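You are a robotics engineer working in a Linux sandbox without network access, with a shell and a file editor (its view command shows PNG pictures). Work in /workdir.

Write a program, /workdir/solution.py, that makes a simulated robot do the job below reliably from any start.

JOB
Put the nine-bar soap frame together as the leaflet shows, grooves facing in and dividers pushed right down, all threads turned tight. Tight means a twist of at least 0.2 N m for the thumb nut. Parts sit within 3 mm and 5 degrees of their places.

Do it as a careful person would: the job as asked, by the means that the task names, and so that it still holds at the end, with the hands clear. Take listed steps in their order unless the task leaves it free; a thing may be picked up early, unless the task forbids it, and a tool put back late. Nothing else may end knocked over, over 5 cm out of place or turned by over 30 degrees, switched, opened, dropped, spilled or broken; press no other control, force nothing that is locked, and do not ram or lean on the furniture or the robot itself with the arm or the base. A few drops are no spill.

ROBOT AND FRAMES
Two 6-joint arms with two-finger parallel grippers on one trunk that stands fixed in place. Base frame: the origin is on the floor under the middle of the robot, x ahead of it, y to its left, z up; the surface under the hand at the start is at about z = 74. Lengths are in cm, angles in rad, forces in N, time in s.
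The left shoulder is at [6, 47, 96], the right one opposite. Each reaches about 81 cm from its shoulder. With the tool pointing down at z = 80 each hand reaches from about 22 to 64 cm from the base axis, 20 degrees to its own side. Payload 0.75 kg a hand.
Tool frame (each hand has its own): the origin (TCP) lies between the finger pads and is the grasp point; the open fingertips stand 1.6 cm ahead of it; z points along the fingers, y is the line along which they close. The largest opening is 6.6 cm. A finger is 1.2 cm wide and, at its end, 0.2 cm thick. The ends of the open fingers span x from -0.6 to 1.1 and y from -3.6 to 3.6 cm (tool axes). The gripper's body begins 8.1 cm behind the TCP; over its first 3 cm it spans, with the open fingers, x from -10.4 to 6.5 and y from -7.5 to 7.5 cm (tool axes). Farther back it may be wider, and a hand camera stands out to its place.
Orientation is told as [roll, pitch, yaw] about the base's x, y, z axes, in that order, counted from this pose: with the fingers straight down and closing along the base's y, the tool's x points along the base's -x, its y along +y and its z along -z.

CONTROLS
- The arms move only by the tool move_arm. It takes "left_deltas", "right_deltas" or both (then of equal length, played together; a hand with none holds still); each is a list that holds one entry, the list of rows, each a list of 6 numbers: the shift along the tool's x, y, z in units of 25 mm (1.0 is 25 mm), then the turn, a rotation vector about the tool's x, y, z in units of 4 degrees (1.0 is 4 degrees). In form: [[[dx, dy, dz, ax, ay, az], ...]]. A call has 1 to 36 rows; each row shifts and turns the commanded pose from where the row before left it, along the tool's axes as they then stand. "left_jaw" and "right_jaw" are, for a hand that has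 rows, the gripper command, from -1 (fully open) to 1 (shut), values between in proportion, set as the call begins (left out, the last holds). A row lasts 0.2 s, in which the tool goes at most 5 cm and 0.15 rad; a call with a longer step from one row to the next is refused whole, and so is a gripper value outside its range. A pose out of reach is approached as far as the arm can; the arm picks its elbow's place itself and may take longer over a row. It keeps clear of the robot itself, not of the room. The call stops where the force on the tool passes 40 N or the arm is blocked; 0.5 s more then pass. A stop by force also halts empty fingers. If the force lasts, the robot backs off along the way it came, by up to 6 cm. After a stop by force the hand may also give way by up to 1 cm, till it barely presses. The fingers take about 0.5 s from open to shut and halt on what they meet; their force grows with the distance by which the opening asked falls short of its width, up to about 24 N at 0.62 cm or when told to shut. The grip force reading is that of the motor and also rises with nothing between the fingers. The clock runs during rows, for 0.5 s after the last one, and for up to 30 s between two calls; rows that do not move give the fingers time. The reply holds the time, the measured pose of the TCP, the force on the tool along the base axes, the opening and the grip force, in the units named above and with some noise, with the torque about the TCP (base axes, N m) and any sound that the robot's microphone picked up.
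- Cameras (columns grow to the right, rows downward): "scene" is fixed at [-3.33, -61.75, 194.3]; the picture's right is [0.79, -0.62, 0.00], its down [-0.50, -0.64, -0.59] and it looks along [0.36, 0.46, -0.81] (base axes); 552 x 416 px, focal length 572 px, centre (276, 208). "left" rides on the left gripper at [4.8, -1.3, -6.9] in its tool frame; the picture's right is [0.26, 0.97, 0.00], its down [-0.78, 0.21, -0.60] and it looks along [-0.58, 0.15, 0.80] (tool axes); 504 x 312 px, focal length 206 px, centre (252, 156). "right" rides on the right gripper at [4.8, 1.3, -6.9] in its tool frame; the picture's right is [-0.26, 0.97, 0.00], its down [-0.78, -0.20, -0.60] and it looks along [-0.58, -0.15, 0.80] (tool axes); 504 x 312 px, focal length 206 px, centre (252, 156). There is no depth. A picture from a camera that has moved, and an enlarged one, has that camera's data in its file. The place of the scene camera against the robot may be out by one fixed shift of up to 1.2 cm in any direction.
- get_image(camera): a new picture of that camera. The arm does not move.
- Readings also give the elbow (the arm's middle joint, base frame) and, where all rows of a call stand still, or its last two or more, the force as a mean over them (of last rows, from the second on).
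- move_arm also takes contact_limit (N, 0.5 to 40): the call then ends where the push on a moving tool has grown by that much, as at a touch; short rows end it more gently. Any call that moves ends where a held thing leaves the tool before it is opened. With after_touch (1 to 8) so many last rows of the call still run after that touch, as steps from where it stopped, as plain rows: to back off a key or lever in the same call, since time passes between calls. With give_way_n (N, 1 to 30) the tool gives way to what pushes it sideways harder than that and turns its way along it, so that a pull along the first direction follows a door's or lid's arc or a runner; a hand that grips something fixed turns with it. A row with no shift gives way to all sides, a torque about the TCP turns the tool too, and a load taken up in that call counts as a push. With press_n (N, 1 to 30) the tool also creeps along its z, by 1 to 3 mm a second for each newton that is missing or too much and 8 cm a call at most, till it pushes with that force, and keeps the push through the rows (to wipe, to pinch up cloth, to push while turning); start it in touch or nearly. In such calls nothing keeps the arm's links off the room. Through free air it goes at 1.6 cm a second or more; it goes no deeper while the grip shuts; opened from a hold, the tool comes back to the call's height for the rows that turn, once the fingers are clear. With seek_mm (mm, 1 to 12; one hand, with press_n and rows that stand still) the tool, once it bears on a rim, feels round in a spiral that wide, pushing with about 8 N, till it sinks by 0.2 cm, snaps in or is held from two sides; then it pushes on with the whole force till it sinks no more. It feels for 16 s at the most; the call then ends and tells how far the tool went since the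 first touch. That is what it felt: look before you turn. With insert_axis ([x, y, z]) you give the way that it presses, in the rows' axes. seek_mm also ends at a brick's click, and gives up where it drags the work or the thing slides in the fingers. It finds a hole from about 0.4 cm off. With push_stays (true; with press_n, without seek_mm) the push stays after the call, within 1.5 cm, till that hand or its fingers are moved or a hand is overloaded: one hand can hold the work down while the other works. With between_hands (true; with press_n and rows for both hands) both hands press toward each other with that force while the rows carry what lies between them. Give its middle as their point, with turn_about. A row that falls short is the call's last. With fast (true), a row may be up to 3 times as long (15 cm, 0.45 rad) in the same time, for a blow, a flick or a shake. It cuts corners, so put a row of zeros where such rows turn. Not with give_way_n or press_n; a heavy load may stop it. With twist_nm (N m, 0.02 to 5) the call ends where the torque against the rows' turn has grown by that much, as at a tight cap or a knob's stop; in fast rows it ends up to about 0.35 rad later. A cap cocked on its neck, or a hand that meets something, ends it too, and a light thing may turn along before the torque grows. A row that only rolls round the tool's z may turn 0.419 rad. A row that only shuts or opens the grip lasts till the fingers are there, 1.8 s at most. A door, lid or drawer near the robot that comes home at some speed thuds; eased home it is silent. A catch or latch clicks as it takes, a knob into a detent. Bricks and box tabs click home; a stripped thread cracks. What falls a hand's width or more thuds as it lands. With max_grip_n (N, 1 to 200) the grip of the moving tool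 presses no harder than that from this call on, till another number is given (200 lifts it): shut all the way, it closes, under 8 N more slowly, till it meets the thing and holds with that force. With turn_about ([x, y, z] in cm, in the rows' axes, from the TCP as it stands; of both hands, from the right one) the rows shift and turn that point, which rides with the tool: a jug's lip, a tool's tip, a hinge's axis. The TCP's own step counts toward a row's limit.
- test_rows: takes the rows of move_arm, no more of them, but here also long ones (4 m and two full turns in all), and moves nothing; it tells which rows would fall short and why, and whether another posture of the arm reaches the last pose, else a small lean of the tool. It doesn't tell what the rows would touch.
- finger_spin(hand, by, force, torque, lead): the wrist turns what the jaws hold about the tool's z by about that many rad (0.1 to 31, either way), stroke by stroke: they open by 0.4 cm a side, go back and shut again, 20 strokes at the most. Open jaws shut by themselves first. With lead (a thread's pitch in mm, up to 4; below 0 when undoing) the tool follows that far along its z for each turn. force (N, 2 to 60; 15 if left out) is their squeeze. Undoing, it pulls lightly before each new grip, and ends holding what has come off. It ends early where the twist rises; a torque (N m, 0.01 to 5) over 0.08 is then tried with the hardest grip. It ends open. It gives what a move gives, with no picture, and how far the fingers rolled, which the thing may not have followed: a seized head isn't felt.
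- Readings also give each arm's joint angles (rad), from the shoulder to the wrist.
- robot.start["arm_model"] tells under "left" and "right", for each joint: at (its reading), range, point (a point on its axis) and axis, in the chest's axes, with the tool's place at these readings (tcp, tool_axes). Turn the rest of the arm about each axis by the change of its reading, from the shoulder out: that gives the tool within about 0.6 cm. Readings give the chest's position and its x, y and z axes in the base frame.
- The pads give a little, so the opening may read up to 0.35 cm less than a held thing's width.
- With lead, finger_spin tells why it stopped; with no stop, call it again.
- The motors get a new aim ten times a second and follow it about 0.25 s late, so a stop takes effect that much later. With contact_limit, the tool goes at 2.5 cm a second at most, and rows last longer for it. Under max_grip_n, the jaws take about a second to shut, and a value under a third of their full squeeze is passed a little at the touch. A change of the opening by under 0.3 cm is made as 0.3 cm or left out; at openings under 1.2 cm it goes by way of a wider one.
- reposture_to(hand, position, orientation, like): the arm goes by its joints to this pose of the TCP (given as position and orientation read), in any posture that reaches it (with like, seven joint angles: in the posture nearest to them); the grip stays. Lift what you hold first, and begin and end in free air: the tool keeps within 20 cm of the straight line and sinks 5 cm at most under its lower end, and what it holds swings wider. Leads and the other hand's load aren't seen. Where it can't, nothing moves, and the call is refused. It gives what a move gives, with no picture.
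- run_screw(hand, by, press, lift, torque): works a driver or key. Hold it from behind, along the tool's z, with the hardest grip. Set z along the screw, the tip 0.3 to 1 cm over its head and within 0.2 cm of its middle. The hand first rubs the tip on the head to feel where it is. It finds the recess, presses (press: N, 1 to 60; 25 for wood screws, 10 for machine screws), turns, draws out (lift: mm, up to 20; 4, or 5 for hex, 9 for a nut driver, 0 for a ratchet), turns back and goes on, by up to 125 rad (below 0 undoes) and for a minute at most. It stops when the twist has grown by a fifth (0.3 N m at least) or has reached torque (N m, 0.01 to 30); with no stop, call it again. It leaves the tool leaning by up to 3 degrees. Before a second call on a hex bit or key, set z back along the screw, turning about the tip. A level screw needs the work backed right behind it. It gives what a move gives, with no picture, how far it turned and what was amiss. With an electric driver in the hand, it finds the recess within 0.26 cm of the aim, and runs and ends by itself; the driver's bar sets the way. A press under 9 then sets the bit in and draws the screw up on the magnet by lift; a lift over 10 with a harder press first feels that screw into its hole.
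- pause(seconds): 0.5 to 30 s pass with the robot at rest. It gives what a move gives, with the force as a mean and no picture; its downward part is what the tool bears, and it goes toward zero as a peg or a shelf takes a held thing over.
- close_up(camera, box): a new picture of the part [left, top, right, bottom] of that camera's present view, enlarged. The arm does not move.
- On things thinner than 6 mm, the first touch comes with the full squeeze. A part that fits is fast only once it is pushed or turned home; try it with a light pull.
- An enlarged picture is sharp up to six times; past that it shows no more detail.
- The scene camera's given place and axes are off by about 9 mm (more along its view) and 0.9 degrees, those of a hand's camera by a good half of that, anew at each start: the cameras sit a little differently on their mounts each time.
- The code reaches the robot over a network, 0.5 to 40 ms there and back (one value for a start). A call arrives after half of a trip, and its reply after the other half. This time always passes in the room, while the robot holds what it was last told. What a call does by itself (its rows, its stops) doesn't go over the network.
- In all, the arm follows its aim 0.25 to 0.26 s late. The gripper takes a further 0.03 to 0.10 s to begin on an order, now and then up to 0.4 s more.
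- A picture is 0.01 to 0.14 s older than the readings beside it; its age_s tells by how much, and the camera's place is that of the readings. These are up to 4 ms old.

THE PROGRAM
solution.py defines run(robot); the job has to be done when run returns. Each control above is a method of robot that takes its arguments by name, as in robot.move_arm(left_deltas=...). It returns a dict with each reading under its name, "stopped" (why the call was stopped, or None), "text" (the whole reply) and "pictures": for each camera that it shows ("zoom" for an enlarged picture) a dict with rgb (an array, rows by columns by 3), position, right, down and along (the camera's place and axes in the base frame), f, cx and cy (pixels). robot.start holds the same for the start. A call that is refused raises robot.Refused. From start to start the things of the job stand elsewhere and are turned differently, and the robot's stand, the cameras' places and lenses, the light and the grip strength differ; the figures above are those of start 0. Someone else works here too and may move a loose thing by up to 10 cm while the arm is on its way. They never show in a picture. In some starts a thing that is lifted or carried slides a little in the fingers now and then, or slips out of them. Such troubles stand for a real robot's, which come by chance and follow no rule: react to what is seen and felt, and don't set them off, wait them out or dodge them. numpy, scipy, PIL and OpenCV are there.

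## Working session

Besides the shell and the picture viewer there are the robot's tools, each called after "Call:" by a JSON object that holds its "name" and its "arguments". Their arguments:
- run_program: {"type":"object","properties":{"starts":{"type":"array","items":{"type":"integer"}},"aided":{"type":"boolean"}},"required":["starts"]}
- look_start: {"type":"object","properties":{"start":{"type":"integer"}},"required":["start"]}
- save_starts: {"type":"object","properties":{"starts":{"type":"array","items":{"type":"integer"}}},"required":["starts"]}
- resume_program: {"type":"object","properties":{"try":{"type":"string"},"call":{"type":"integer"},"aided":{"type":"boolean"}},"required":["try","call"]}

Start 0 reads:
t: 0.0
left_position: [27.3, 9.81, 105.76]
left_orientation: [0.011, 0.005, -0.002]
left_wrist_force: [0.6, -0.3, -0.7]
left_ft_torque: [-0.02, 0.0, 0.01]
left_grip_width: 6.6
left_grasp_force: 0.0
left_joint angles: [1.051, 0.25, 0.0, 1.25, 0.0, 1.655, 1.049]
left_elbow: [12.5, 35.6, 123.58]
right_position: [32.87, -13.11, 99.09]
right_orientation: [-0.009, 0.005, 0.0]
right_wrist_force: [0.6, -0.8, 0.6]
right_ft_torque: [-0.01, 0.02, -0.02]
right_grip_width: 6.6
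right_grasp_force: 0.1
right_joint angles: [0.901, 0.271, 0.0, 1.442, -0.002, 1.44, 0.901]
right_elbow: [14.5, -36.19, 123.29]
chest position: [-0.0, 0.01, 95.99]
chest axes: [[1.0, 0.0, 0.0], [0.0, 1.0, 0.0], [0.0, 0.0, 1.0]]
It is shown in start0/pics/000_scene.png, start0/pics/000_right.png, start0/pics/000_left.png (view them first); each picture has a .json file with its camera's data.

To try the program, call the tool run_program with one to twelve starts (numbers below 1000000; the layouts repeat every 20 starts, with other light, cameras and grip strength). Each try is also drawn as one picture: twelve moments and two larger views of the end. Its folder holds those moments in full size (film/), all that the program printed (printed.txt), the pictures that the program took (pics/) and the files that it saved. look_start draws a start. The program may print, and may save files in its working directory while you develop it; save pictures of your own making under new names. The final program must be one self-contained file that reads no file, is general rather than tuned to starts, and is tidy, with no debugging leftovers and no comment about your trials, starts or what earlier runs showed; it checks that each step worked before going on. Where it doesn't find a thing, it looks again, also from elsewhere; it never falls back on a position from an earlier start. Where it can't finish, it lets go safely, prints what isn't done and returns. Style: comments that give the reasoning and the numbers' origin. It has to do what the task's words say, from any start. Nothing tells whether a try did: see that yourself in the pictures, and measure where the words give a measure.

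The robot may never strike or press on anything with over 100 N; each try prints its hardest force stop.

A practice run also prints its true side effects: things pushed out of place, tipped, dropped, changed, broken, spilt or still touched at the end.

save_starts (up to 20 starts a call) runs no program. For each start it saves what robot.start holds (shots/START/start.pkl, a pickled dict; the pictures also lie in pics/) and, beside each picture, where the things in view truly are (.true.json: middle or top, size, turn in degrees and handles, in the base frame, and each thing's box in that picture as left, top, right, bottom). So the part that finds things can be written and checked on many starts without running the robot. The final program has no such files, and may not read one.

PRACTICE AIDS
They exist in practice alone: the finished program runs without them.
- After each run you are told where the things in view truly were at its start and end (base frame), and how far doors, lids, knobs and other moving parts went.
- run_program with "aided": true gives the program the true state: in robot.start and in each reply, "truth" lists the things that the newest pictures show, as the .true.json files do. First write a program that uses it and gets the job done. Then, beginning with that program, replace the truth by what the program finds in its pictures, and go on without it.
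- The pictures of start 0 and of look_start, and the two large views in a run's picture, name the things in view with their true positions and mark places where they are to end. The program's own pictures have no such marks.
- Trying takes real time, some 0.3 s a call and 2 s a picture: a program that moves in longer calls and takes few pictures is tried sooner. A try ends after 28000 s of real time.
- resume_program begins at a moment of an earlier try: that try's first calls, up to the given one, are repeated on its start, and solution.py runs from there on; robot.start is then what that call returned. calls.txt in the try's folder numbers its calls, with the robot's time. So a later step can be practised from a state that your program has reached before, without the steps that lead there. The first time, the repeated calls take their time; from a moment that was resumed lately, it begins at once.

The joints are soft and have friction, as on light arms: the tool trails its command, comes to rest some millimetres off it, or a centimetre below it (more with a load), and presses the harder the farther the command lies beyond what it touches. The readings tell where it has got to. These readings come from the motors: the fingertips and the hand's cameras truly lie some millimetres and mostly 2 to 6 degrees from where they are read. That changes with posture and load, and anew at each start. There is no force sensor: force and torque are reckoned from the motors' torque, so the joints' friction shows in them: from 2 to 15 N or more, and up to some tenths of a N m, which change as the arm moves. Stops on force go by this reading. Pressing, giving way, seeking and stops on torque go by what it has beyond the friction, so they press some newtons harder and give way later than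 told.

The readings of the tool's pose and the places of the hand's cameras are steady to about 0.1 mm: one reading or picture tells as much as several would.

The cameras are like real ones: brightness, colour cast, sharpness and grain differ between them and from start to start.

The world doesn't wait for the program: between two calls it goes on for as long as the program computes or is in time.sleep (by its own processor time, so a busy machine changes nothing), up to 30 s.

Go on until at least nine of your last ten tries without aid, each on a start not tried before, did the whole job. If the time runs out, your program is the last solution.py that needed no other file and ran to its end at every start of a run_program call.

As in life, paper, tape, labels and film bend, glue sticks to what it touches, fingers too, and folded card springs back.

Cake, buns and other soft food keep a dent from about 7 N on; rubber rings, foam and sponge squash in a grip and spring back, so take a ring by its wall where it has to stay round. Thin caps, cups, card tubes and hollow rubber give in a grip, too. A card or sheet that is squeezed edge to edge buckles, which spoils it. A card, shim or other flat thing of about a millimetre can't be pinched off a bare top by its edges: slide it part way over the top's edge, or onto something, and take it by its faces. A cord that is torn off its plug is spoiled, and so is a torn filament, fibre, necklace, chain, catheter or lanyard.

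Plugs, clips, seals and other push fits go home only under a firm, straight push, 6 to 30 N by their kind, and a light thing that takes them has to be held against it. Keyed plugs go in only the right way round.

```bash
cd /workdir; ls -laR . | head -50; nproc; free -g; python3 -c "import numpy, scipy, cv2, PIL; print(numpy.__version__, scipy.__version__, cv2.__version__, PIL.__version__)"; pip list 2>/dev/null | head -50
```

```text
.:
total 16
drwxr-xr-x  4 agent agent 4096 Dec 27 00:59 .
drwxr-xr-x 22 root  root  4096 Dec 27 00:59 ..
drwxr-xr-x  2 agent agent 4096 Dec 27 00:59 pics
drwxr-xr-x  3 agent agent 4096 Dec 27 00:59 start0

./pics:
total 8
drwxr-xr-x 2 agent agent 4096 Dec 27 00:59 .
drwxr-xr-x 4 agent agent 4096 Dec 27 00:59 ..

./start0:
total 12
drwxr-xr-x 3 agent agent 4096 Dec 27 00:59 .
drwxr-xr-x 4 agent agent 4096 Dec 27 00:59 ..
drwxr-xr-x 2 agent agent 4096 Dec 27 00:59 pics

./start0/pics:
total 848
drwxr-xr-x 2 agent agent   4096 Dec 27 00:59 .
drwxr-xr-x 3 agent agent   4096 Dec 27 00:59 ..
-rw-r--r-- 1 agent agent    194 Jan  1  1970 000_left.json
-rw-r--r-- 1 agent agent 282510 Jan  1  1970 000_left.png
-rw-r--r-- 1 agent agent    198 Jan  1  1970 000_right.json
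-rw-r--r-- 1 agent agent 215307 Jan  1  1970 000_right.png
-rw-r--r-- 1 agent agent    195 Jan  1  1970 000_scene.json
-rw-r--r-- 1 agent agent 346106 Jan  1  1970 000_scene.png
2
               total        used        free      shared  buff/cache   available
Mem:               3           0           3           0           0           3
Swap:              0           0           0
2.3.5 1.16.1 4.12.0 12.3.0
```

View /workdir/start0/pics/000_scene.png

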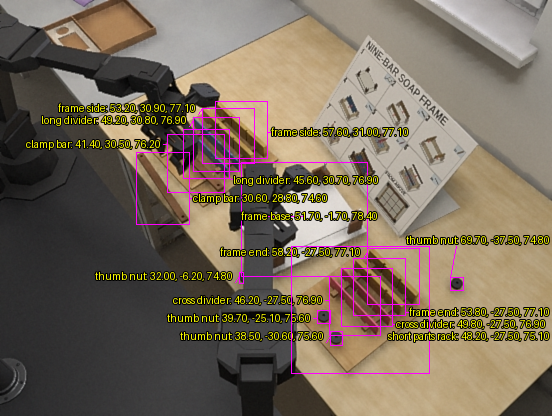

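View /workdir/start0/pics/000_right.png

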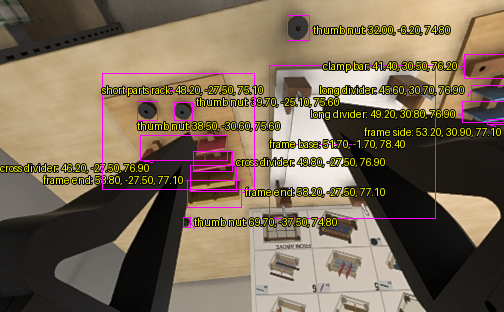

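View /workdir/start0/pics/000_left.png

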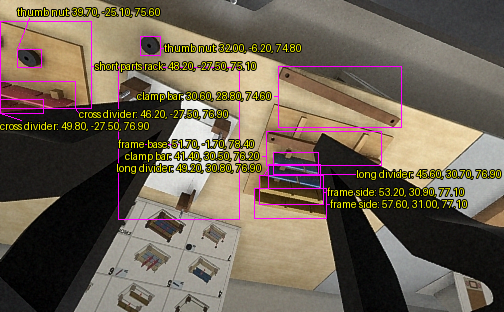

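Call:
{"name": "save_starts", "arguments": {"starts": [0,1,2,3,4,5,6,7,8,9,10,11,12,13,14,15,16,17,18,19]}}

```text
shots/0: start.pkl, pics/000_scene.true.json, pics/000_right.true.json, pics/000_left.true.json
shots/1: start.pkl, pics/000_scene.true.json, pics/000_right.true.json, pics/000_left.true.json
shots/2: start.pkl, pics/000_scene.true.json, pics/000_right.true.json, pics/000_left.true.json
shots/3: start.pkl, pics/000_scene.true.json, pics/000_right.true.json, pics/000_left.true.json
shots/4: start.pkl, pics/000_scene.true.json, pics/000_right.true.json, pics/000_left.true.json
shots/5: start.pkl, pics/000_scene.true.json, pics/000_right.true.json, pics/000_left.true.json
shots/6: start.pkl, pics/000_scene.true.json, pics/000_right.true.json, pics/000_left.true.json
shots/7: start.pkl, pics/000_scene.true.json, pics/000_right.true.json, pics/000_left.true.json
shots/8: start.pkl, pics/000_scene.true.json, pics/000_right.true.json, pics/000_left.true.json
shots/9: start.pkl, pics/000_scene.true.json, pics/000_right.true.json, pics/000_left.true.json
shots/10: start.pkl, pics/000_scene.true.json, pics/000_right.true.json, pics/000_left.true.json
shots/11: start.pkl, pics/000_scene.true.json, pics/000_right.true.json, pics/000_left.true.json
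shots/12: start.pkl, pics/000_scene.true.json, pics/000_right.true.json, pics/000_left.true.json
shots/13: start.pkl, pics/000_scene.true.json, pics/000_right.true.json, pics/000_left.true.json
shots/14: start.pkl, pics/000_scene.true.json, pics/000_right.true.json, pics/000_left.true.json
shots/15: start.pkl, pics/000_scene.true.json, pics/000_right.true.json, pics/000_left.true.json
shots/16: start.pkl, pics/000_scene.true.json, pics/000_right.true.json, pics/000_left.true.json
shots/17: start.pkl, pics/000_scene.true.json, pics/000_right.true.json, pics/000_left.true.json
shots/18: start.pkl, pics/000_scene.true.json, pics/000_right.true.json, pics/000_left.true.json
shots/19: start.pkl, pics/000_scene.true.json, pics/000_right.true.json, pics/000_left.true.json
```

```bash
cd /workdir; cat start0/pics/*.json; ls -R shots | head -30
```

```text
{"position": [22.58, 8.47, 112.71], "right": [-0.2549, 0.9669, 0.0128], "down": [0.7781, 0.1972, 0.5963], "along": [0.574, 0.1619, -0.8026], "f": 205.9, "cx": 252.0, "cy": 156.0, "age_s": 0.092}{"position": [28.15, -11.81, 106.0], "right": [0.2551, 0.9668, -0.0086], "down": [0.7785, -0.2001, 0.5949], "along": [0.5735, -0.1585, -0.8037], "f": 205.9, "cx": 252.0, "cy": 156.0, "age_s": 0.088}{"position": [-3.33, -61.75, 194.3], "right": [0.7872, -0.6167, 0.0], "down": [-0.4982, -0.6359, -0.5895], "along": [0.3635, 0.464, -0.8078], "f": 571.5, "cx": 276.0, "cy": 208.0, "age_s": 0.075}shots:
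0
1
10
11
12
13
14
15
16
17
18
19
2
3
4
5
6
7
8
9

shots/0:
pics
start.pkl

shots/0/pics:
000_left.json
000_left.png
000_left.true.json
```

```bash
cd /workdir; cat shots/0/pics/000_scene.true.json; echo; python3 -c "
import pickle
d=pickle.load(open('shots/0/start.pkl','rb'))
for k,v in d.items():
    if k=='pictures':
        for c,p in v.items(): print(c,{kk:(vv if kk!='rgb' else vv.shape) for kk,vv in p.items()})
    else: print(k,repr(v))
"
```

```text
{"time_s": 0.0, "things": [{"name": "frame base", "centre": [51.7, -1.7, 78.4], "size": [27.0, 21.0, 8.8], "yaw": 170.0, "tilt": 0, "foot_top_z": [74.0, 82.8], "box": [241, 162, 367, 276]}, {"name": "frame side", "centre": [53.2, 30.9, 77.1], "size": [22.0, 1.1, 4.6], "yaw": -88.0, "tilt": 0, "foot_top_z": [74.8, 79.4], "box": [202, 108, 254, 163]}, {"name": "frame side", "centre": [57.6, 31.0, 77.1], "size": [22.0, 1.1, 4.6], "yaw": -88.0, "tilt": 0, "foot_top_z": [74.8, 79.4], "box": [215, 101, 267, 158]}, {"name": "frame end", "centre": [53.8, -27.5, 77.1], "size": [14.9, 1.1, 4.6], "yaw": -90.0, "tilt": 0, "foot_top_z": [74.8, 79.4], "box": [353, 258, 405, 315]}, {"name": "frame end", "centre": [58.2, -27.5, 77.1], "size": [14.9, 1.1, 4.6], "yaw": -90.0, "tilt": 0, "foot_top_z": [74.8, 79.4], "box": [367, 248, 419, 304]}, {"name": "long divider", "centre": [45.6, 30.7, 76.9], "size": [20.5, 0.3, 4.2], "yaw": -88.0, "tilt": 0, "foot_top_z": [74.8, 79.0], "box": [183, 129, 229, 178]}, {"name": "long divider", "centre": [49.2, 30.8, 76.9], "size": [20.5, 0.3, 4.2], "yaw": -88.0, "tilt": 0, "foot_top_z": [74.8, 79.0], "box": [193, 117, 239, 171]}, {"name": "cross divider", "centre": [46.2, -27.5, 76.9], "size": [15.7, 0.3, 4.2], "yaw": -90.0, "tilt": 0, "foot_top_z": [74.8, 79.0], "box": [329, 276, 380, 335]}, {"name":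 "cross divider", "centre": [49.8, -27.5, 76.9], "size": [15.7, 0.3, 4.2], "yaw": -90.0, "tilt": 0, "foot_top_z": [74.8, 79.0], "box": [341, 268, 392, 326]}, {"name": "clamp bar", "centre": [41.4, 30.5, 76.2], "size": [26.0, 2.0, 1.2], "yaw": -88.0, "tilt": 0, "foot_top_z": [75.6, 76.8], "box": [167, 134, 224, 192]}, {"name": "clamp bar", "centre": [30.6, 28.8, 74.6], "size": [26.0, 2.0, 1.2], "yaw": -95.0, "tilt": 0, "foot_top_z": [74.0, 75.2], "box": [136, 152, 189, 224]}, {"name": "thumb nut", "centre": [32.0, -6.2, 74.8], "size": [2.7, 2.7, 1.6], "yaw": -146.0, "tilt": 0, "foot_top_z": [74.0, 75.6], "box": [239, 272, 243, 283]}, {"name": "thumb nut", "centre": [39.7, -25.1, 75.6], "size": [2.7, 2.7, 1.6], "yaw": 90.0, "tilt": 0, "foot_top_z": [74.8, 76.4], "box": [317, 310, 330, 323]}, {"name": "thumb nut", "centre": [38.5, -30.6, 75.6], "size": [2.7, 2.7, 1.6], "yaw": -5.0, "tilt": 0, "foot_top_z": [74.8, 76.4], "box": [330, 331, 342, 345]}, {"name": "thumb nut", "centre": [69.7, -37.5, 74.8], "size": [2.7, 2.7, 1.6], "yaw": -123.0, "tilt": 0, "foot_top_z": [74.0, 75.6], "box": [450, 277, 463, 290]}, {"name": "short parts rack", "centre": [48.2, -27.5, 75.1], "size": [20.0, 25.0, 2.2], "yaw": -90.0, "tilt": 0, "foot_top_z": [74.0, 76.2], "box": [291, 246, 429, 373]}]}
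stopped None
text 't: 0.0\nleft_position: [27.3, 9.81, 105.76]\nleft_orientation: [0.011, 0.005, -0.002]\nleft_wrist_force: [0.6, -0.3, -0.7]\nleft_ft_torque: [-0.02, 0.0, 0.01]\nleft_grip_width: 6.6\nleft_grasp_force: 0.0\nleft_joint angles: [1.051, 0.25, 0.0, 1.25, 0.0, 1.655, 1.049]\nleft_elbow: [12.5, 35.6, 123.58]\nright_position: [32.87, -13.11, 99.09]\nright_orientation: [-0.009, 0.005, 0.0]\nright_wrist_force: [0.6, -0.8, 0.6]\nright_ft_torque: [-0.01, 0.02, -0.02]\nright_grip_width: 6.6\nright_grasp_force: 0.1\nright_joint angles: [0.901, 0.271, 0.0, 1.442, -0.002, 1.44, 0.901]\nright_elbow: [14.5, -36.19, 123.29]\nchest position: [-0.0, 0.01, 95.99]\nchest axes: [[1.0, 0.0, 0.0], [0.0, 1.0, 0.0], [0.0, 0.0, 1.0]]'
t 0.0
left_position [27.3, 9.81, 105.76]
left_orientation [0.011, 0.005, -0.002]
left_wrist_force [0.6, -0.3, -0.7]
left_ft_torque [-0.02, 0.0, 0.01]
left_grip_width 6.6
left_grasp_force 0.0
left_joint angles [1.051, 0.25, 0.0, 1.25, 0.0, 1.655, 1.049]
left_elbow [12.5, 35.6, 123.58]
right_position [32.87, -13.11, 99.09]
right_orientation [-0.009, 0.005, 0.0]
right_wrist_force [0.6, -0.8, 0.6]
right_ft_torque [-0.01, 0.02, -0.02]
right_grip_width 6.6
right_grasp_force 0.1
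right_joint angles [0.901, 0.271, 0.0, 1.442, -0.002, 1.44, 0.901]
right_elbow [14.5, -36.19, 123.29]
chest position [-0.0, 0.01, 95.99]
chest axes [[1.0, 0.0, 0.0], [0.0, 1.0, 0.0], [0.0, 0.0, 1.0]]
scene {'position': array([ -3.33, -61.75, 194.3 ]), 'right': array([ 0.7872, -0.6167,  0.    ]), 'down': array([-0.4982, -0.6359, -0.5895]), 'along': array([ 0.3635,  0.464 , -0.8078]), 'f': 571.5, 'cx': 276.0, 'cy': 208.0, 'age_s': 0.075, 'rgb': (416, 552, 3)}
right {'position': array([ 28.15, -11.81, 106.  ]), 'right': array([ 0.2551,  0.9668, -0.0086]), 'down': array([ 0.7785, -0.2001,  0.5949]), 'along': array([ 0.5735, -0.1585, -0.8037]), 'f': 205.9, 'cx': 252.0, 'cy': 156.0, 'age_s': 0.088, 'rgb': (312, 504, 3)}
left {'position': array([ 22.58,   8.47, 112.71]), 'right': array([-0.2549,  0.9669,  0.0128]), 'down': array([0.7781, 0.1972, 0.5963]), 'along': array([ 0.574 ,  0.1619, -0.8026]), 'f': 205.9, 'cx': 252.0, 'cy': 156.0, 'age_s': 0.092, 'rgb': (312, 504, 3)}
arm_model {'left': {'at': [1.05086, 0.24958, 0.0, 1.25, -0.00087, 1.65387, 1.04877], 'range': [[-3.05433, 3.05433], [-1.81514, 1.22173], [0.0, 0.0], [0.03491, 3.10669], [-3.05433, 3.05433], [-1.8326, 2.19911], [-3.05433, 3.05433]], 'point': [[6.0, 47.0, -4.8], [6.0, 47.0, 0.0], [6.0, 47.0, 0.0], [12.55, 35.56, 27.6], [22.46, 18.25, 29.02], [27.42, 9.59, 29.73], [27.36, 9.7, 19.26]], 'axis': [[0.0, 0.0, -1.0], [0.8678, 0.4968, 0.0], [0.0, 0.0, 0.0], [0.8678, 0.4968, 0.0], [-0.4956, 0.8656, -0.0711], [0.8678, 0.4969, 0.0008], [0.0052, -0.0108, 0.9999]], 'slides': [False, False, False, False, False, False, False], 'tcp': [27.32, 9.81, 9.76], 'tool_axes': [[-1.0, 0.0012, 0.0045], [0.0013, 0.9999, 0.0108], [-0.0045, 0.0108, -0.9999]]}, 'right': {'at': [0.90146, 0.27105, 0.0, 1.44147, -0.00087, 1.44007, 0.90007],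 'range': [[-3.05433, 3.05433], [-1.81514, 1.22173], [0.0, 0.0], [0.03491, 3.10669], [-3.05433, 3.05433], [-1.8326, 2.19911], [-3.05433, 3.05433]], 'point': [[6.0, -47.0, -4.81], [6.0, -47.0, 0.0], [6.0, -47.0, 0.0], [14.54, -36.2, 27.31], [26.83, -20.67, 24.49], [32.97, -12.91, 23.08], [32.91, -13.01, 12.6]], 'axis': [[0.0, 0.0, 1.0], [-0.7842, 0.6205, 0.0], [0.0, 0.0, 0.0], [-0.7842, 0.6205, 0.0], [0.6143, 0.7764, -0.1411], [-0.7843, 0.6204, -0.0009], [-0.006, -0.0091, -0.9999]], 'slides': [False, False, False, False, False, False, False], 'tcp': [32.86, -13.09, 3.1], 'tool_axes': [[-1.0, -0.0008, 0.0052], [-0.0008, 1.0, -0.0091], [-0.0052, -0.0091, -0.9999]]}}
```

```bash
cd /workdir; mkdir -p view; python3 -c "
from PIL import Image
ims=[Image.open(f'shots/{i}/pics/000_scene.png') for i in range(20)]
for k in range(0,20,6):
    W=Image.new('RGB',(552*3,416*2))
    for j,im in enumerate(ims[k:k+6]): W.paste(im,((j%3)*552,(j//3)*416))
    W.save(f'view/scenes{k}.png')
"
```

```text
(no output)
```

View /workdir/view/scenes0.png

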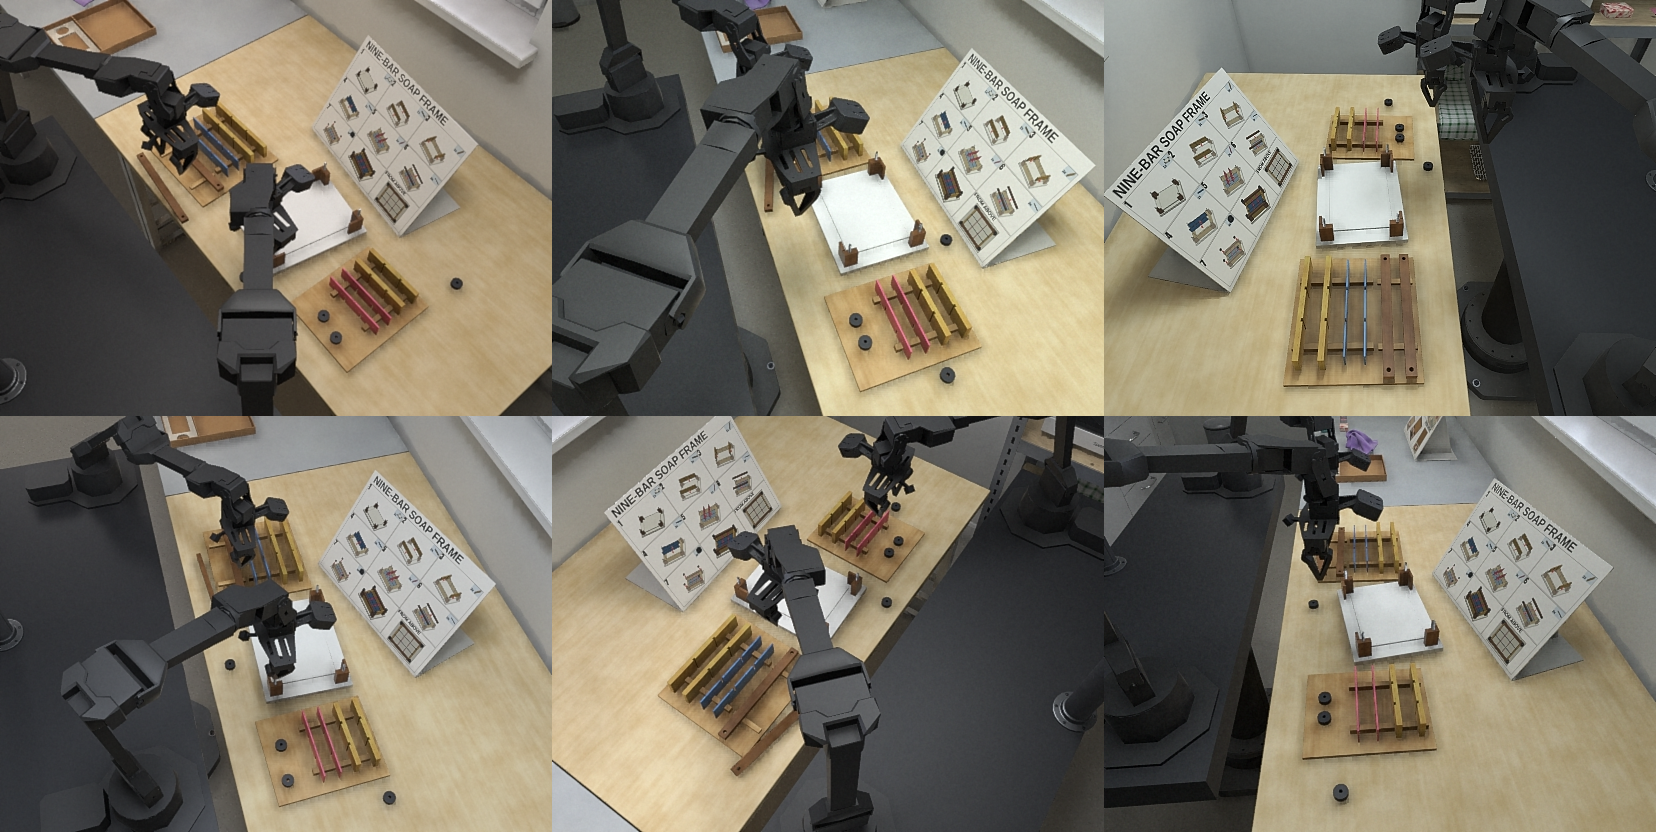

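View /workdir/view/scenes6.png

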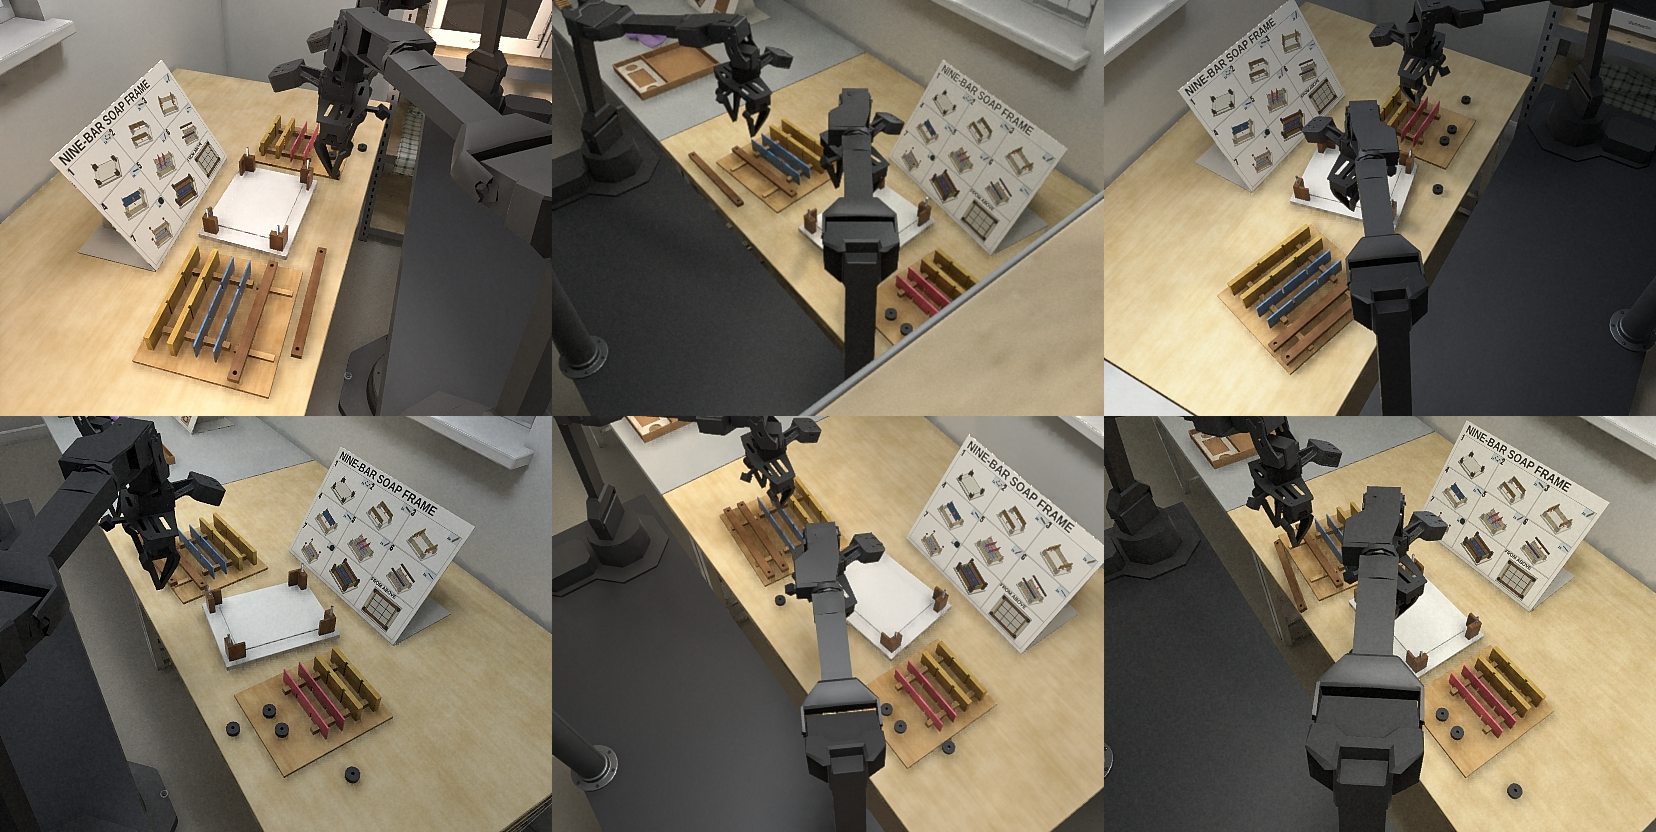

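```bash
cd /workdir; python3 -c "
import json,glob
for i in range(20):
    seen={}
    for c in ['scene','left','right']:
        for t in json.load(open(f'shots/{i}/pics/000_{c}.true.json'))['things']:
            seen[(t['name'],tuple(t['centre']))]=t
    print('---',i)
    for k in sorted(seen):
        t=seen[k]; print('  ',t['name'],t['centre'],t['yaw'],t['tilt'], t['size'] if i<2 else '', {a:b for a,b in t.items() if a not in ('name','centre','yaw','tilt','size','box','foot_top_z')} or '')
" | head -150
```

```text
--- 0
   clamp bar [30.6, 28.8, 74.6] -95.0 0 [26.0, 2.0, 1.2] 
   clamp bar [41.4, 30.5, 76.2] -88.0 0 [26.0, 2.0, 1.2] 
   cross divider [46.2, -27.5, 76.9] -90.0 0 [15.7, 0.3, 4.2] 
   cross divider [49.8, -27.5, 76.9] -90.0 0 [15.7, 0.3, 4.2] 
   frame base [51.7, -1.7, 78.4] 170.0 0 [27.0, 21.0, 8.8] 
   frame end [53.8, -27.5, 77.1] -90.0 0 [14.9, 1.1, 4.6] 
   frame end [58.2, -27.5, 77.1] -90.0 0 [14.9, 1.1, 4.6] 
   frame side [53.2, 30.9, 77.1] -88.0 0 [22.0, 1.1, 4.6] 
   frame side [57.6, 31.0, 77.1] -88.0 0 [22.0, 1.1, 4.6] 
   long divider [45.6, 30.7, 76.9] -88.0 0 [20.5, 0.3, 4.2] 
   long divider [49.2, 30.8, 76.9] -88.0 0 [20.5, 0.3, 4.2] 
   short parts rack [48.2, -27.5, 75.1] -90.0 0 [20.0, 25.0, 2.2] 
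   thumb nut [32.0, -6.2, 74.8] -146.0 0 [2.7, 2.7, 1.6] 
   thumb nut [38.5, -30.6, 75.6] -5.0 0 [2.7, 2.7, 1.6] 
   thumb nut [39.7, -25.1, 75.6] 90.0 0 [2.7, 2.7, 1.6] 
   thumb nut [69.7, -37.5, 74.8] -123.0 0 [2.7, 2.7, 1.6] 
--- 1
   clamp bar [34.0, 21.1, 75.2] -105.0 7 [26.0, 2.0, 1.2] 
   clamp bar [41.9, 29.1, 76.2] -88.0 0 [26.0, 2.0, 1.2] 
   cross divider [46.2, -27.5, 76.9] -90.0 0 [15.7, 0.3, 4.2] 
   cross divider [49.8, -27.5, 76.9] -90.0 0 [15.7, 0.3, 4.2] 
   frame base [51.2, -0.5, 78.4] -90.0 0 [27.0, 21.0, 8.8] 
   frame end [53.8, -27.5, 77.1] -90.0 0 [14.9, 1.1, 4.6] 
   frame end [58.2, -27.5, 77.1] -90.0 0 [14.9, 1.1, 4.6] 
   frame side [53.6, 29.5, 77.1] -88.0 0 [22.0, 1.1, 4.6] 
   frame side [58.0, 29.7, 77.1] -88.0 0 [22.0, 1.1, 4.6] 
   long divider [46.0, 29.3, 76.9] -88.0 0 [20.5, 0.3, 4.2] 
   long divider [49.6, 29.4, 76.9] -88.0 0 [20.5, 0.3, 4.2] 
   long parts rack [48.0, 29.3, 75.1] -88.0 0 [27.0, 25.0, 2.2] 
   thumb nut [39.7, -29.9, 75.6] 90.0 0 [2.7, 2.7, 1.6] 
   thumb nut [39.7, -25.1, 75.6] 90.0 0 [2.7, 2.7, 1.6] 
   thumb nut [51.6, -40.2, 74.8] -4.0 0 [2.7, 2.7, 1.6] 
   thumb nut [66.3, -13.3, 74.8] -130.0 0 [2.7, 2.7, 1.6] 
--- 2
   clamp bar [38.8, 29.1, 76.2] -88.0 0  
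   clamp bar [42.8, 29.2, 76.2] -88.0 0  
   cross divider [46.2, -27.5, 76.9] -90.0 0  
   cross divider [49.8, -27.5, 76.9] -90.0 0  
   frame base [49.9, -1.2, 78.4] -84.0 0  
   frame end [53.8, -27.5, 77.1] -90.0 0  
   frame end [58.2, -27.5, 77.1] -90.0 0  
   frame side [54.6, 29.7, 77.1] -88.0 0  
   frame side [59.0, 29.9, 77.1] -88.0 0  
   long divider [47.0, 29.4, 76.9] -88.0 0  
   long divider [50.6, 29.5, 76.9] -88.0 0  
   short parts rack [48.2, -27.5, 75.1] -90.0 0  
   thumb nut [32.1, -14.2, 74.8] 106.0 0  
   thumb nut [39.7, -29.9, 75.6] 90.0 0  
   thumb nut [39.7, -25.1, 75.6] 90.0 0  
   thumb nut [43.1, -44.2, 74.8] -24.0 0  
--- 3
   clamp bar [28.7, 7.0, 75.0] -87.0 90  
   clamp bar [37.0, 15.1, 76.2] -92.0 0  
   cross divider [41.2, -42.5, 76.9] -90.0 0  
   cross divider [44.8, -42.5, 76.9] -90.0 0  
   frame base [45.6, -15.9, 78.4] -93.0 0  
   frame end [48.8, -42.5, 77.1] -90.0 0  
   frame end [53.2, -42.5, 77.1] -90.0 0  
   frame side [48.8, 14.7, 77.1] -92.0 0  
   frame side [53.2, 14.6, 77.1] -92.0 0  
   long divider [41.2, 15.0, 76.9] -92.0 0  
   long divider [44.8, 14.9, 76.9] -92.0 0  
   long parts rack [43.2, 14.9, 75.1] -92.0 0  
   thumb nut [28.6, -16.5, 74.8] -21.0 0  
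   thumb nut [33.9, -48.1, 75.6] 157.0 0  
   thumb nut [34.7, -40.1, 75.6] 90.0 0  
   thumb nut [53.5, -57.1, 74.8] 97.0 0  
--- 4
   clamp bar [29.3, 35.0, 75.0] 81.0 28  
   clamp bar [37.7, 30.5, 76.2] -91.0 0  
   cross divider [41.2, -22.5, 76.9] -90.0 0  
   cross divider [44.8, -22.5, 76.9] -90.0 0  
   frame base [46.6, 3.4, 78.4] -177.0 0  
   frame end [48.8, -22.5, 77.1] -90.0 0  
   frame end [53.2, -22.5, 77.1] -90.0 0  
   frame side [49.5, 30.3, 77.1] -91.0 0  
   frame side [53.9, 30.3, 77.1] -91.0 0  
   long divider [41.9, 30.4, 76.9] -91.0 0  
   long divider [45.5, 30.4, 76.9] -91.0 0  
   long parts rack [43.9, 30.4, 75.1] -91.0 0  
   thumb nut [27.3, -6.8, 74.8] -19.0 0  
   thumb nut [34.7, -24.9, 75.6] 90.0 0  
   thumb nut [34.7, -20.1, 75.6] 90.0 0  
   thumb nut [41.9, -35.8, 74.8] 25.0 0  
--- 5
   clamp bar [31.5, 15.1, 75.7] -81.0 5  
   clamp bar [38.3, 15.0, 76.2] -92.0 0  
   cross divider [41.2, -42.5, 76.9] -90.0 0  
   cross divider [44.8, -42.5, 76.9] -90.0 0  
   frame base [49.5, -15.5, 78.4] -82.0 0  
   frame end [48.8, -42.5, 77.1] -90.0 0  
   frame end [53.2, -42.5, 77.1] -90.0 0  
   frame side [50.1, 14.7, 77.1] -92.0 0  
   frame side [54.5, 14.5, 77.1] -92.0 0  
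   long divider [42.5, 14.9, 76.9] -92.0 0  
   long divider [46.1, 14.8, 76.9] -92.0 0  
   long parts rack [44.5, 14.8, 75.1] -92.0 0  
   thumb nut [31.0, -8.7, 74.8] 173.0 0  
   thumb nut [34.7, -44.9, 75.6] 90.0 0  
   thumb nut [34.7, -40.1, 75.6] 90.0 0  
   thumb nut [37.8, -59.7, 74.8] 99.0 0  
--- 6
   clamp bar [33.2, 20.6, 74.6] -86.0 180  
   clamp bar [41.8, 28.9, 76.2] -86.0 0  
   cross divider [46.2, -27.5, 76.9] -90.0 0  
   cross divider [49.8, -27.5, 76.9] -90.0 0  
   frame base [51.2, -0.5, 78.4] -90.0 0  
   frame end [53.8, -27.5, 77.1] -90.0 0  
   frame end [58.2, -27.5, 77.1] -90.0 0  
   frame side [53.6, 29.7, 77.1] -86.0 0  
   frame side [57.9, 30.0, 77.1] -86.0 0  
   long divider [46.0, 29.2, 76.9] -86.0 0  
   long divider [49.6, 29.4, 76.9] -86.0 0  
   short parts rack [48.2, -27.5, 75.1] -90.0 0  
   thumb nut [32.5, -32.8, 74.8] -67.0 0  
   thumb nut [37.1, -17.9, 75.6] -119.0 0  
   thumb nut [39.7, -29.9, 75.6] 90.0 0  
   thumb nut [39.7, -25.1, 75.6] 90.0 0  
--- 7
   clamp bar [27.6, 37.3, 74.6] 91.0 0  
   clamp bar [38.6, 30.1, 76.2] -85.0 0  
   cross divider [41.2, -27.5, 76.9] -90.0 0  
   cross divider [44.8, -27.5, 76.9] -90.0 0  
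   frame base [48.1, -1.8, 78.4] -177.0 0  
   frame end [48.8, -27.5, 77.1] -90.0 0  
   frame end [53.2, -27.5, 77.1] -90.0 0  
   frame side [50.4, 31.1, 77.1] -85.0 0  
   frame side [54.8, 31.5, 77.1] -85.0 0  
   long divider [42.8, 30.5, 76.9] -85.0 0  
   long divider [46.4, 30.8, 76.9] -85.0 0  
   short parts rack [43.2, -27.5, 75.1] -90.0 0  
   thumb nut [27.9, -24.5, 74.8] 14.0 0  
   thumb nut [34.7, -29.9, 75.6] 90.0 0  
   thumb nut [34.7, -25.1, 75.6] 90.0 0  
   thumb nut [42.9, -43.0, 74.8] 175.0 0  
--- 8
   clamp bar [33.7, 23.2, 76.2] -106.0 0  
   clamp bar [37.5, 22.1, 76.2] -106.0 0  
   cross divider [41.2, -37.5, 76.9] -90.0 0  
   cross divider [44.8, -37.5, 76.9] -90.0 0  
   frame base [48.4, -12.0, 78.4] 11.0 0  
   frame end [48.8, -37.5, 77.1] -90.0 0  
   frame end [53.2, -37.5, 77.1] -90.0 0  
   frame side [48.8, 18.8, 77.1] -106.0 0  
   frame side [53.1, 17.5, 77.1] -106.0 0  
   long divider [41.6, 20.9, 76.9] -106.0 0  
   long divider [45.0, 19.9, 76.9] -106.0 0  
   long parts rack [43.5, 20.4, 75.1] -106.0 0  
   thumb nut [29.5, -20.0, 74.8] 147.0 0  Exception ignored on flushing sys.stdout:
BrokenPipeError: [Errno 32] Broken pipe
```

```bash
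cd /workdir; python3 -c "
import json,glob
for i in range(20):
    seen={}
    for c in ['scene','left','right']:
        for t in json.load(open(f'shots/{i}/pics/000_{c}.true.json'))['things']:
            seen[(t['name'],tuple(t['centre']))]=t
    s=f'{i}: '
    ab={'clamp bar':'B','frame base':'BASE','thumb nut':'n','long parts rack':'LR','short parts rack':'SR'}
    for k in sorted(seen):
        t=seen[k]
        if t['name'] in ab:
            c=t['centre']
            s+=f\"{ab[t['name']]}({c[0]:.0f},{c[1]:.0f},{c[2]-74:.1f}\"+(f\",y{t['yaw']:.0f}\" if t['name']!='thumb nut' else '')+(f\",T{t['tilt']}\" if t['tilt'] else '')+') '
        elif t['tilt']: s+=str(t)
    print(s)
"
cat > solution.py <<'E'
def run(robot):
    def show(r): print(r['text'][:300].replace('\n',' | '))
    robot.close_up(camera='scene', box=[0,60,200,300])
    robot.close_up(camera='scene', box=[40,110,120,200])
    robot.close_up(camera='scene', box=[80,70,160,160])
    robot.close_up(camera='scene', box=[80,140,160,230])
    robot.close_up(camera='scene', box=[120,110,200,200])
    robot.close_up(camera='scene', box=[60,190,150,280])
    robot.close_up(camera='scene', box=[200,140,320,255])
    robot.close_up(camera='scene', box=[170,245,330,395])
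    robot.close_up(camera='scene', box=[215,90,335,175])
E
```

```text
0: B(31,29,0.6,y-95) B(41,30,2.2,y-88) BASE(52,-2,4.4,y170) SR(48,-28,1.1,y-90) n(32,-6,0.8) n(38,-31,1.6) n(40,-25,1.6) n(70,-38,0.8) 
1: B(34,21,1.2,y-105,T7) B(42,29,2.2,y-88) BASE(51,-0,4.4,y-90) LR(48,29,1.1,y-88) n(40,-30,1.6) n(40,-25,1.6) n(52,-40,0.8) n(66,-13,0.8) 
2: B(39,29,2.2,y-88) B(43,29,2.2,y-88) BASE(50,-1,4.4,y-84) SR(48,-28,1.1,y-90) n(32,-14,0.8) n(40,-30,1.6) n(40,-25,1.6) n(43,-44,0.8) 
3: B(29,7,1.0,y-87,T90) B(37,15,2.2,y-92) BASE(46,-16,4.4,y-93) LR(43,15,1.1,y-92) n(29,-16,0.8) n(34,-48,1.6) n(35,-40,1.6) n(54,-57,0.8) 
4: B(29,35,1.0,y81,T28) B(38,30,2.2,y-91) BASE(47,3,4.4,y-177) LR(44,30,1.1,y-91) n(27,-7,0.8) n(35,-25,1.6) n(35,-20,1.6) n(42,-36,0.8) 
5: B(32,15,1.7,y-81,T5) B(38,15,2.2,y-92) BASE(50,-16,4.4,y-82) LR(44,15,1.1,y-92) n(31,-9,0.8) n(35,-45,1.6) n(35,-40,1.6) n(38,-60,0.8) 
6: B(33,21,0.6,y-86,T180) B(42,29,2.2,y-86) BASE(51,-0,4.4,y-90) SR(48,-28,1.1,y-90) n(32,-33,0.8) n(37,-18,1.6) n(40,-30,1.6) n(40,-25,1.6) 
7: B(28,37,0.6,y91) B(39,30,2.2,y-85) BASE(48,-2,4.4,y-177) SR(43,-28,1.1,y-90) n(28,-24,0.8) n(35,-30,1.6) n(35,-25,1.6) n(43,-43,0.8) 
8: B(34,23,2.2,y-106) B(38,22,2.2,y-106) BASE(48,-12,4.4,y11) LR(44,20,1.1,y-106) n(30,-20,0.8) n(35,-40,1.6) n(35,-35,1.6) n(36,-53,0.8) 
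9: B(42,27,2.2,y-87) B(47,22,2.2,y-86) BASE(57,-8,4.4,y171) LR(53,22,1.1,y-86) n(37,-30,0.8) n(45,-35,1.6) n(45,-30,1.6) n(51,-48,0.8) 
10: B(34,37,2.2,y-94) B(38,37,2.2,y-94) BASE(52,4,4.4,y-82) LR(44,36,1.1,y-94) n(31,17,0.8) n(35,-25,1.6) n(35,-20,1.6) n(40,-34,0.8) 
11: B(32,28,1.0,y77,T25) B(41,30,2.2,y-94) BASE(50,-2,4.4,y-89) SR(48,-28,1.1,y-90) n(33,-2,0.8) n(40,-30,1.6) n(40,-25,1.6) n(42,-45,0.8) 
12: B(34,38,1.6,y-81,T104) B(41,30,2.2,y-88) BASE(56,0,4.4,y-90) LR(47,31,1.1,y-88) n(31,-32,0.8) n(36,0,0.8) n(40,-30,1.6) n(40,-25,1.6) 
13: B(27,32,2.2,y-91) B(31,32,2.2,y-91) BASE(46,-0,4.4,y-97) SR(38,-28,1.1,y-90) n(27,-4,0.8) n(30,-30,1.6) n(30,-25,1.6) n(43,-41,0.8) 
14: B(37,35,2.2,y-91) B(41,34,2.2,y-91) BASE(51,5,4.4,y-91) LR(47,34,1.1,y-91) n(34,-25,1.0,T40) n(36,-32,1.6) n(40,-25,1.6) n(40,-20,1.6) 
15: B(34,17,1.5,y-104,T31) B(42,30,2.2,y-90) BASE(51,-0,4.4,y-90) SR(48,-28,1.1,y-90) n(32,-39,0.8) n(40,-30,1.6) n(40,-25,1.6) n(42,-48,0.8) 
16: B(38,30,2.2,y-93) B(42,30,2.2,y-93) BASE(55,-2,4.4,y-89) LR(48,30,1.1,y-93) n(30,4,0.8) n(34,-29,0.8) n(40,-30,1.6) n(40,-25,1.6) 
17: B(29,21,0.6,y90) B(43,32,2.2,y-91) BASE(52,-1,4.4,y-91) SR(48,-28,1.1,y-90) n(30,-34,0.8) n(39,-41,0.8) n(40,-30,1.6) n(40,-25,1.6) 
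18: B(32,18,2.2,y92) B(37,22,2.2,y-92) BASE(48,-12,4.4,y-6) LR(43,22,1.1,y-92) n(26,-47,0.8) n(31,-55,0.8) n(35,-40,1.6) n(35,-35,1.6) 
19: B(35,39,0.6,y93) B(43,36,2.2,y-88) BASE(50,5,4.4,y-91) LR(49,36,1.1,y-88) n(37,-15,1.6) n(40,-25,1.6) n(40,-20,1.6) n(42,-39,0.8) 
```

Call:
{"name": "run_program", "arguments": {"starts": [2], "aided": true}}

```text
start 2: the program ran to its end; ended at 0 s after 9 calls; force stops 0; side effects: none; picture: runs/002_start2/film.png
truly, at the start (base frame, cm): frame base middle [49.9, -1.2, 78.4], turned -84.0 degrees; frame side middle [54.6, 29.7, 77.1], turned -88.0 degrees; frame side middle [59.0, 29.9, 77.1], turned -88.0 degrees; frame end middle [53.8, -27.5, 77.1], turned -90.0 degrees; frame end middle [58.2, -27.5, 77.1], turned -90.0 degrees; long divider middle [47.0, 29.4, 76.9], turned -88.0 degrees; long divider middle [50.6, 29.5, 76.9], turned -88.0 degrees; cross divider middle [46.2, -27.5, 76.9], turned -90.0 degrees; cross divider middle [49.8, -27.5, 76.9], turned -90.0 degrees; clamp bar middle [42.8, 29.2, 76.2], turned -88.0 degrees; clamp bar middle [38.8, 29.1, 76.2], turned -88.0 degrees; thumb nut middle [43.1, -44.2, 74.8], turned -24.0 degrees; thumb nut middle [39.7, -25.1, 75.6], turned 90.0 degrees; thumb nut middle [39.7, -29.9, 75.6], turned 90.0 degrees; thumb nut middle [32.1, -14.2, 74.8], turned 106.0 degrees; short parts rack middle [48.2, -27.5, 75.1], turned -90.0 degrees
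truly, at the end (base frame, cm): frame base middle [49.9, -1.2, 78.4], turned -84.0 degrees; frame side middle [54.6, 29.7, 77.1], turned -88.0 degrees; frame side middle [59.0, 29.9, 77.1], turned -88.0 degrees; frame end middle [53.8, -27.5, 77.1], turned -90.0 degrees; frame end middle [58.2, -27.5, 77.1], turned -90.0 degrees; long divider middle [47.0, 29.4, 76.9], turned -88.0 degrees; long divider middle [50.6, 29.5, 76.9], turned -88.0 degrees; cross divider middle [46.2, -27.5, 76.9], turned -90.0 degrees; cross divider middle [49.8, -27.5, 76.9], turned -90.0 degrees; clamp bar middle [42.8, 29.2, 76.2], turned -88.0 degrees; clamp bar middle [38.8, 29.1, 76.2], turned -88.0 degrees; thumb nut middle [43.1, -44.2, 74.8], turned -24.0 degrees; thumb nut middle [39.7, -25.1, 75.6], turned 90.0 degrees; thumb nut middle [39.7, -29.9, 75.6], turned 90.0 degrees; thumb nut middle [32.1, -14.2, 74.8], turned 106.0 degrees; short parts rack middle [48.2, -27.5, 75.1], turned -90.0 degrees
```

```bash
cd /workdir; ls -R runs/002_start2; cat runs/002_start2/pics/001*.json; python3 -c "
from PIL import Image
import glob
for f in sorted(glob.glob('runs/002_start2/pics/*.png')): print(f, Image.open(f).size)"
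```

```text
runs/002_start2:
calls.txt
film
film.png
pics
printed.txt
solution.py

runs/002_start2/film:
00_0s.png
01_0s.png
02_0s.png
03_0s.png
04_0s.png
05_0s.png
06_0s.png
07_0s.png
08_0s.png
09_0s.png
10_0s.png
11_0s.png

runs/002_start2/pics:
000_left.json
000_left.png
000_right.json
000_right.png
000_scene.json
000_scene.png
001_zoom.json
001_zoom.png
002_zoom.json
002_zoom.png
003_zoom.json
003_zoom.png
004_zoom.json
004_zoom.png
005_zoom.json
005_zoom.png
006_zoom.json
006_zoom.png
007_zoom.json
007_zoom.png
008_zoom.json
008_zoom.png
009_zoom.json
009_zoom.png
{"position": [42.98, 67.51, 149.98], "right": [-0.9999, -0.0109, 0.0], "down": [-0.0081, 0.7435, -0.6686], "along": [0.0073, -0.6686, -0.7436], "f": 702.6, "cx": 478.4, "cy": 256.5, "age_s": 0.029}runs/002_start2/pics/000_left.png (504, 312)
runs/002_start2/pics/000_right.png (504, 312)
runs/002_start2/pics/000_scene.png (552, 416)
runs/002_start2/pics/001_zoom.png (552, 416)
runs/002_start2/pics/002_zoom.png (552, 416)
runs/002_start2/pics/003_zoom.png (552, 416)
runs/002_start2/pics/004_zoom.png (552, 416)
runs/002_start2/pics/005_zoom.png (552, 416)
runs/002_start2/pics/006_zoom.png (552, 416)
runs/002_start2/pics/007_zoom.png (552, 416)
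runs/002_start2/pics/008_zoom.png (552, 416)
runs/002_start2/pics/009_zoom.png (552, 416)
```

View /workdir/runs/002_start2/film.png

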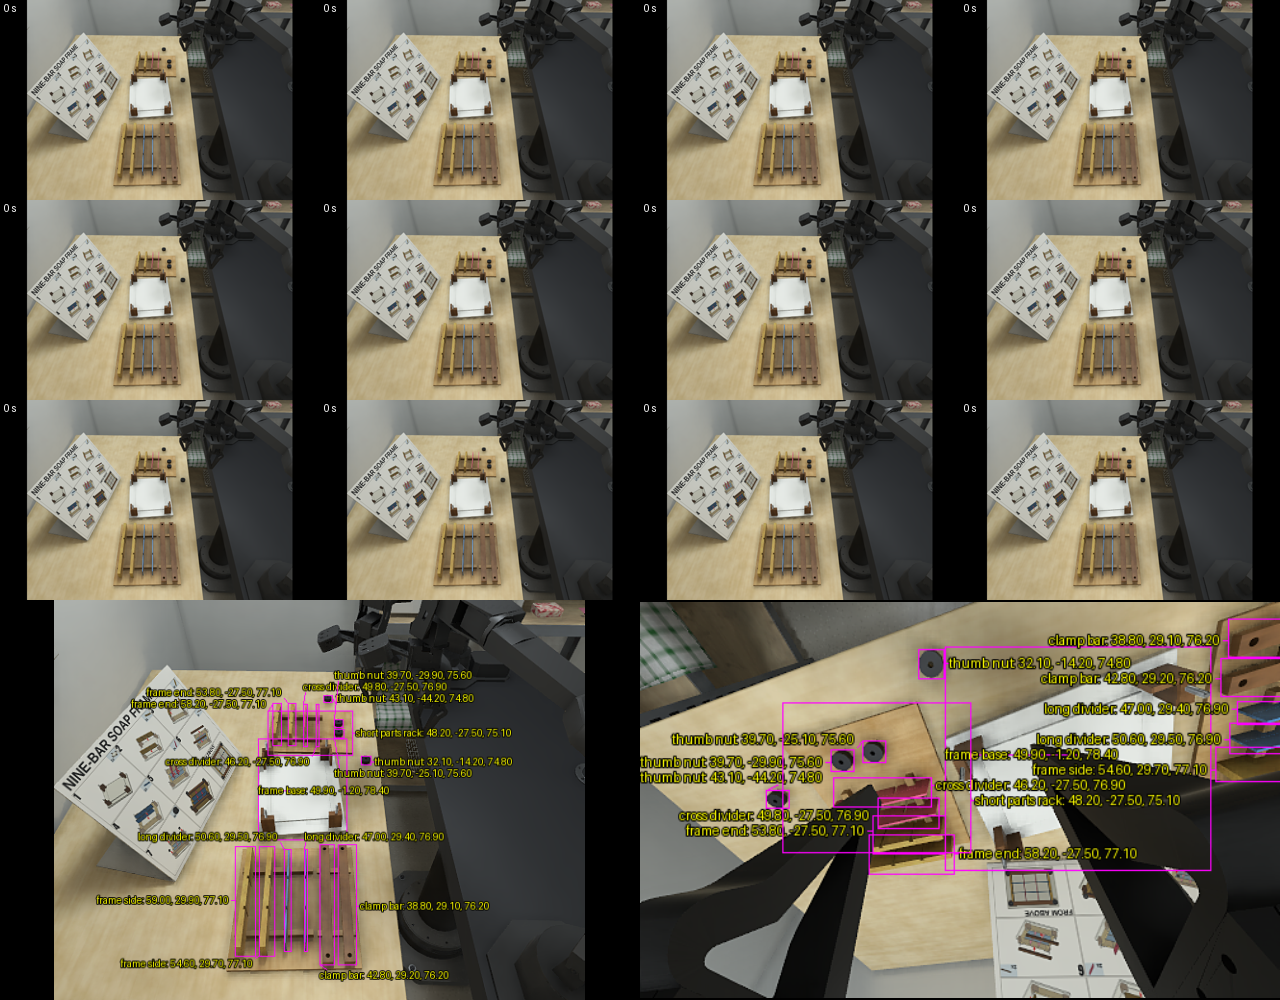

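```bash
cd /workdir; cat > mont.py <<'E'
import sys
from PIL import Image
def mont(files,out,cols=3,scale=1.0):
    ims=[Image.open(f).convert('RGB') for f in files]
    if scale!=1: ims=[i.resize((int(i.width*scale),int(i.height*scale)),Image.LANCZOS) for i in ims]
    w=max(i.width for i in ims);h=max(i.height for i in ims)
    rows=(len(ims)+cols-1)//cols
    W=Image.new('RGB',(w*min(cols,len(ims)),h*rows))
    for j,im in enumerate(ims): W.paste(im,((j%cols)*w,(j//cols)*h))
    W.save(out)
if __name__=='__main__':
    mont(sys.argv[4:],sys.argv[1],int(sys.argv[2]),float(sys.argv[3]))
E
python3 mont.py view/a.png 3 1 runs/002_start2/pics/00[1-9]_zoom.png
```

```text
(no output)
```

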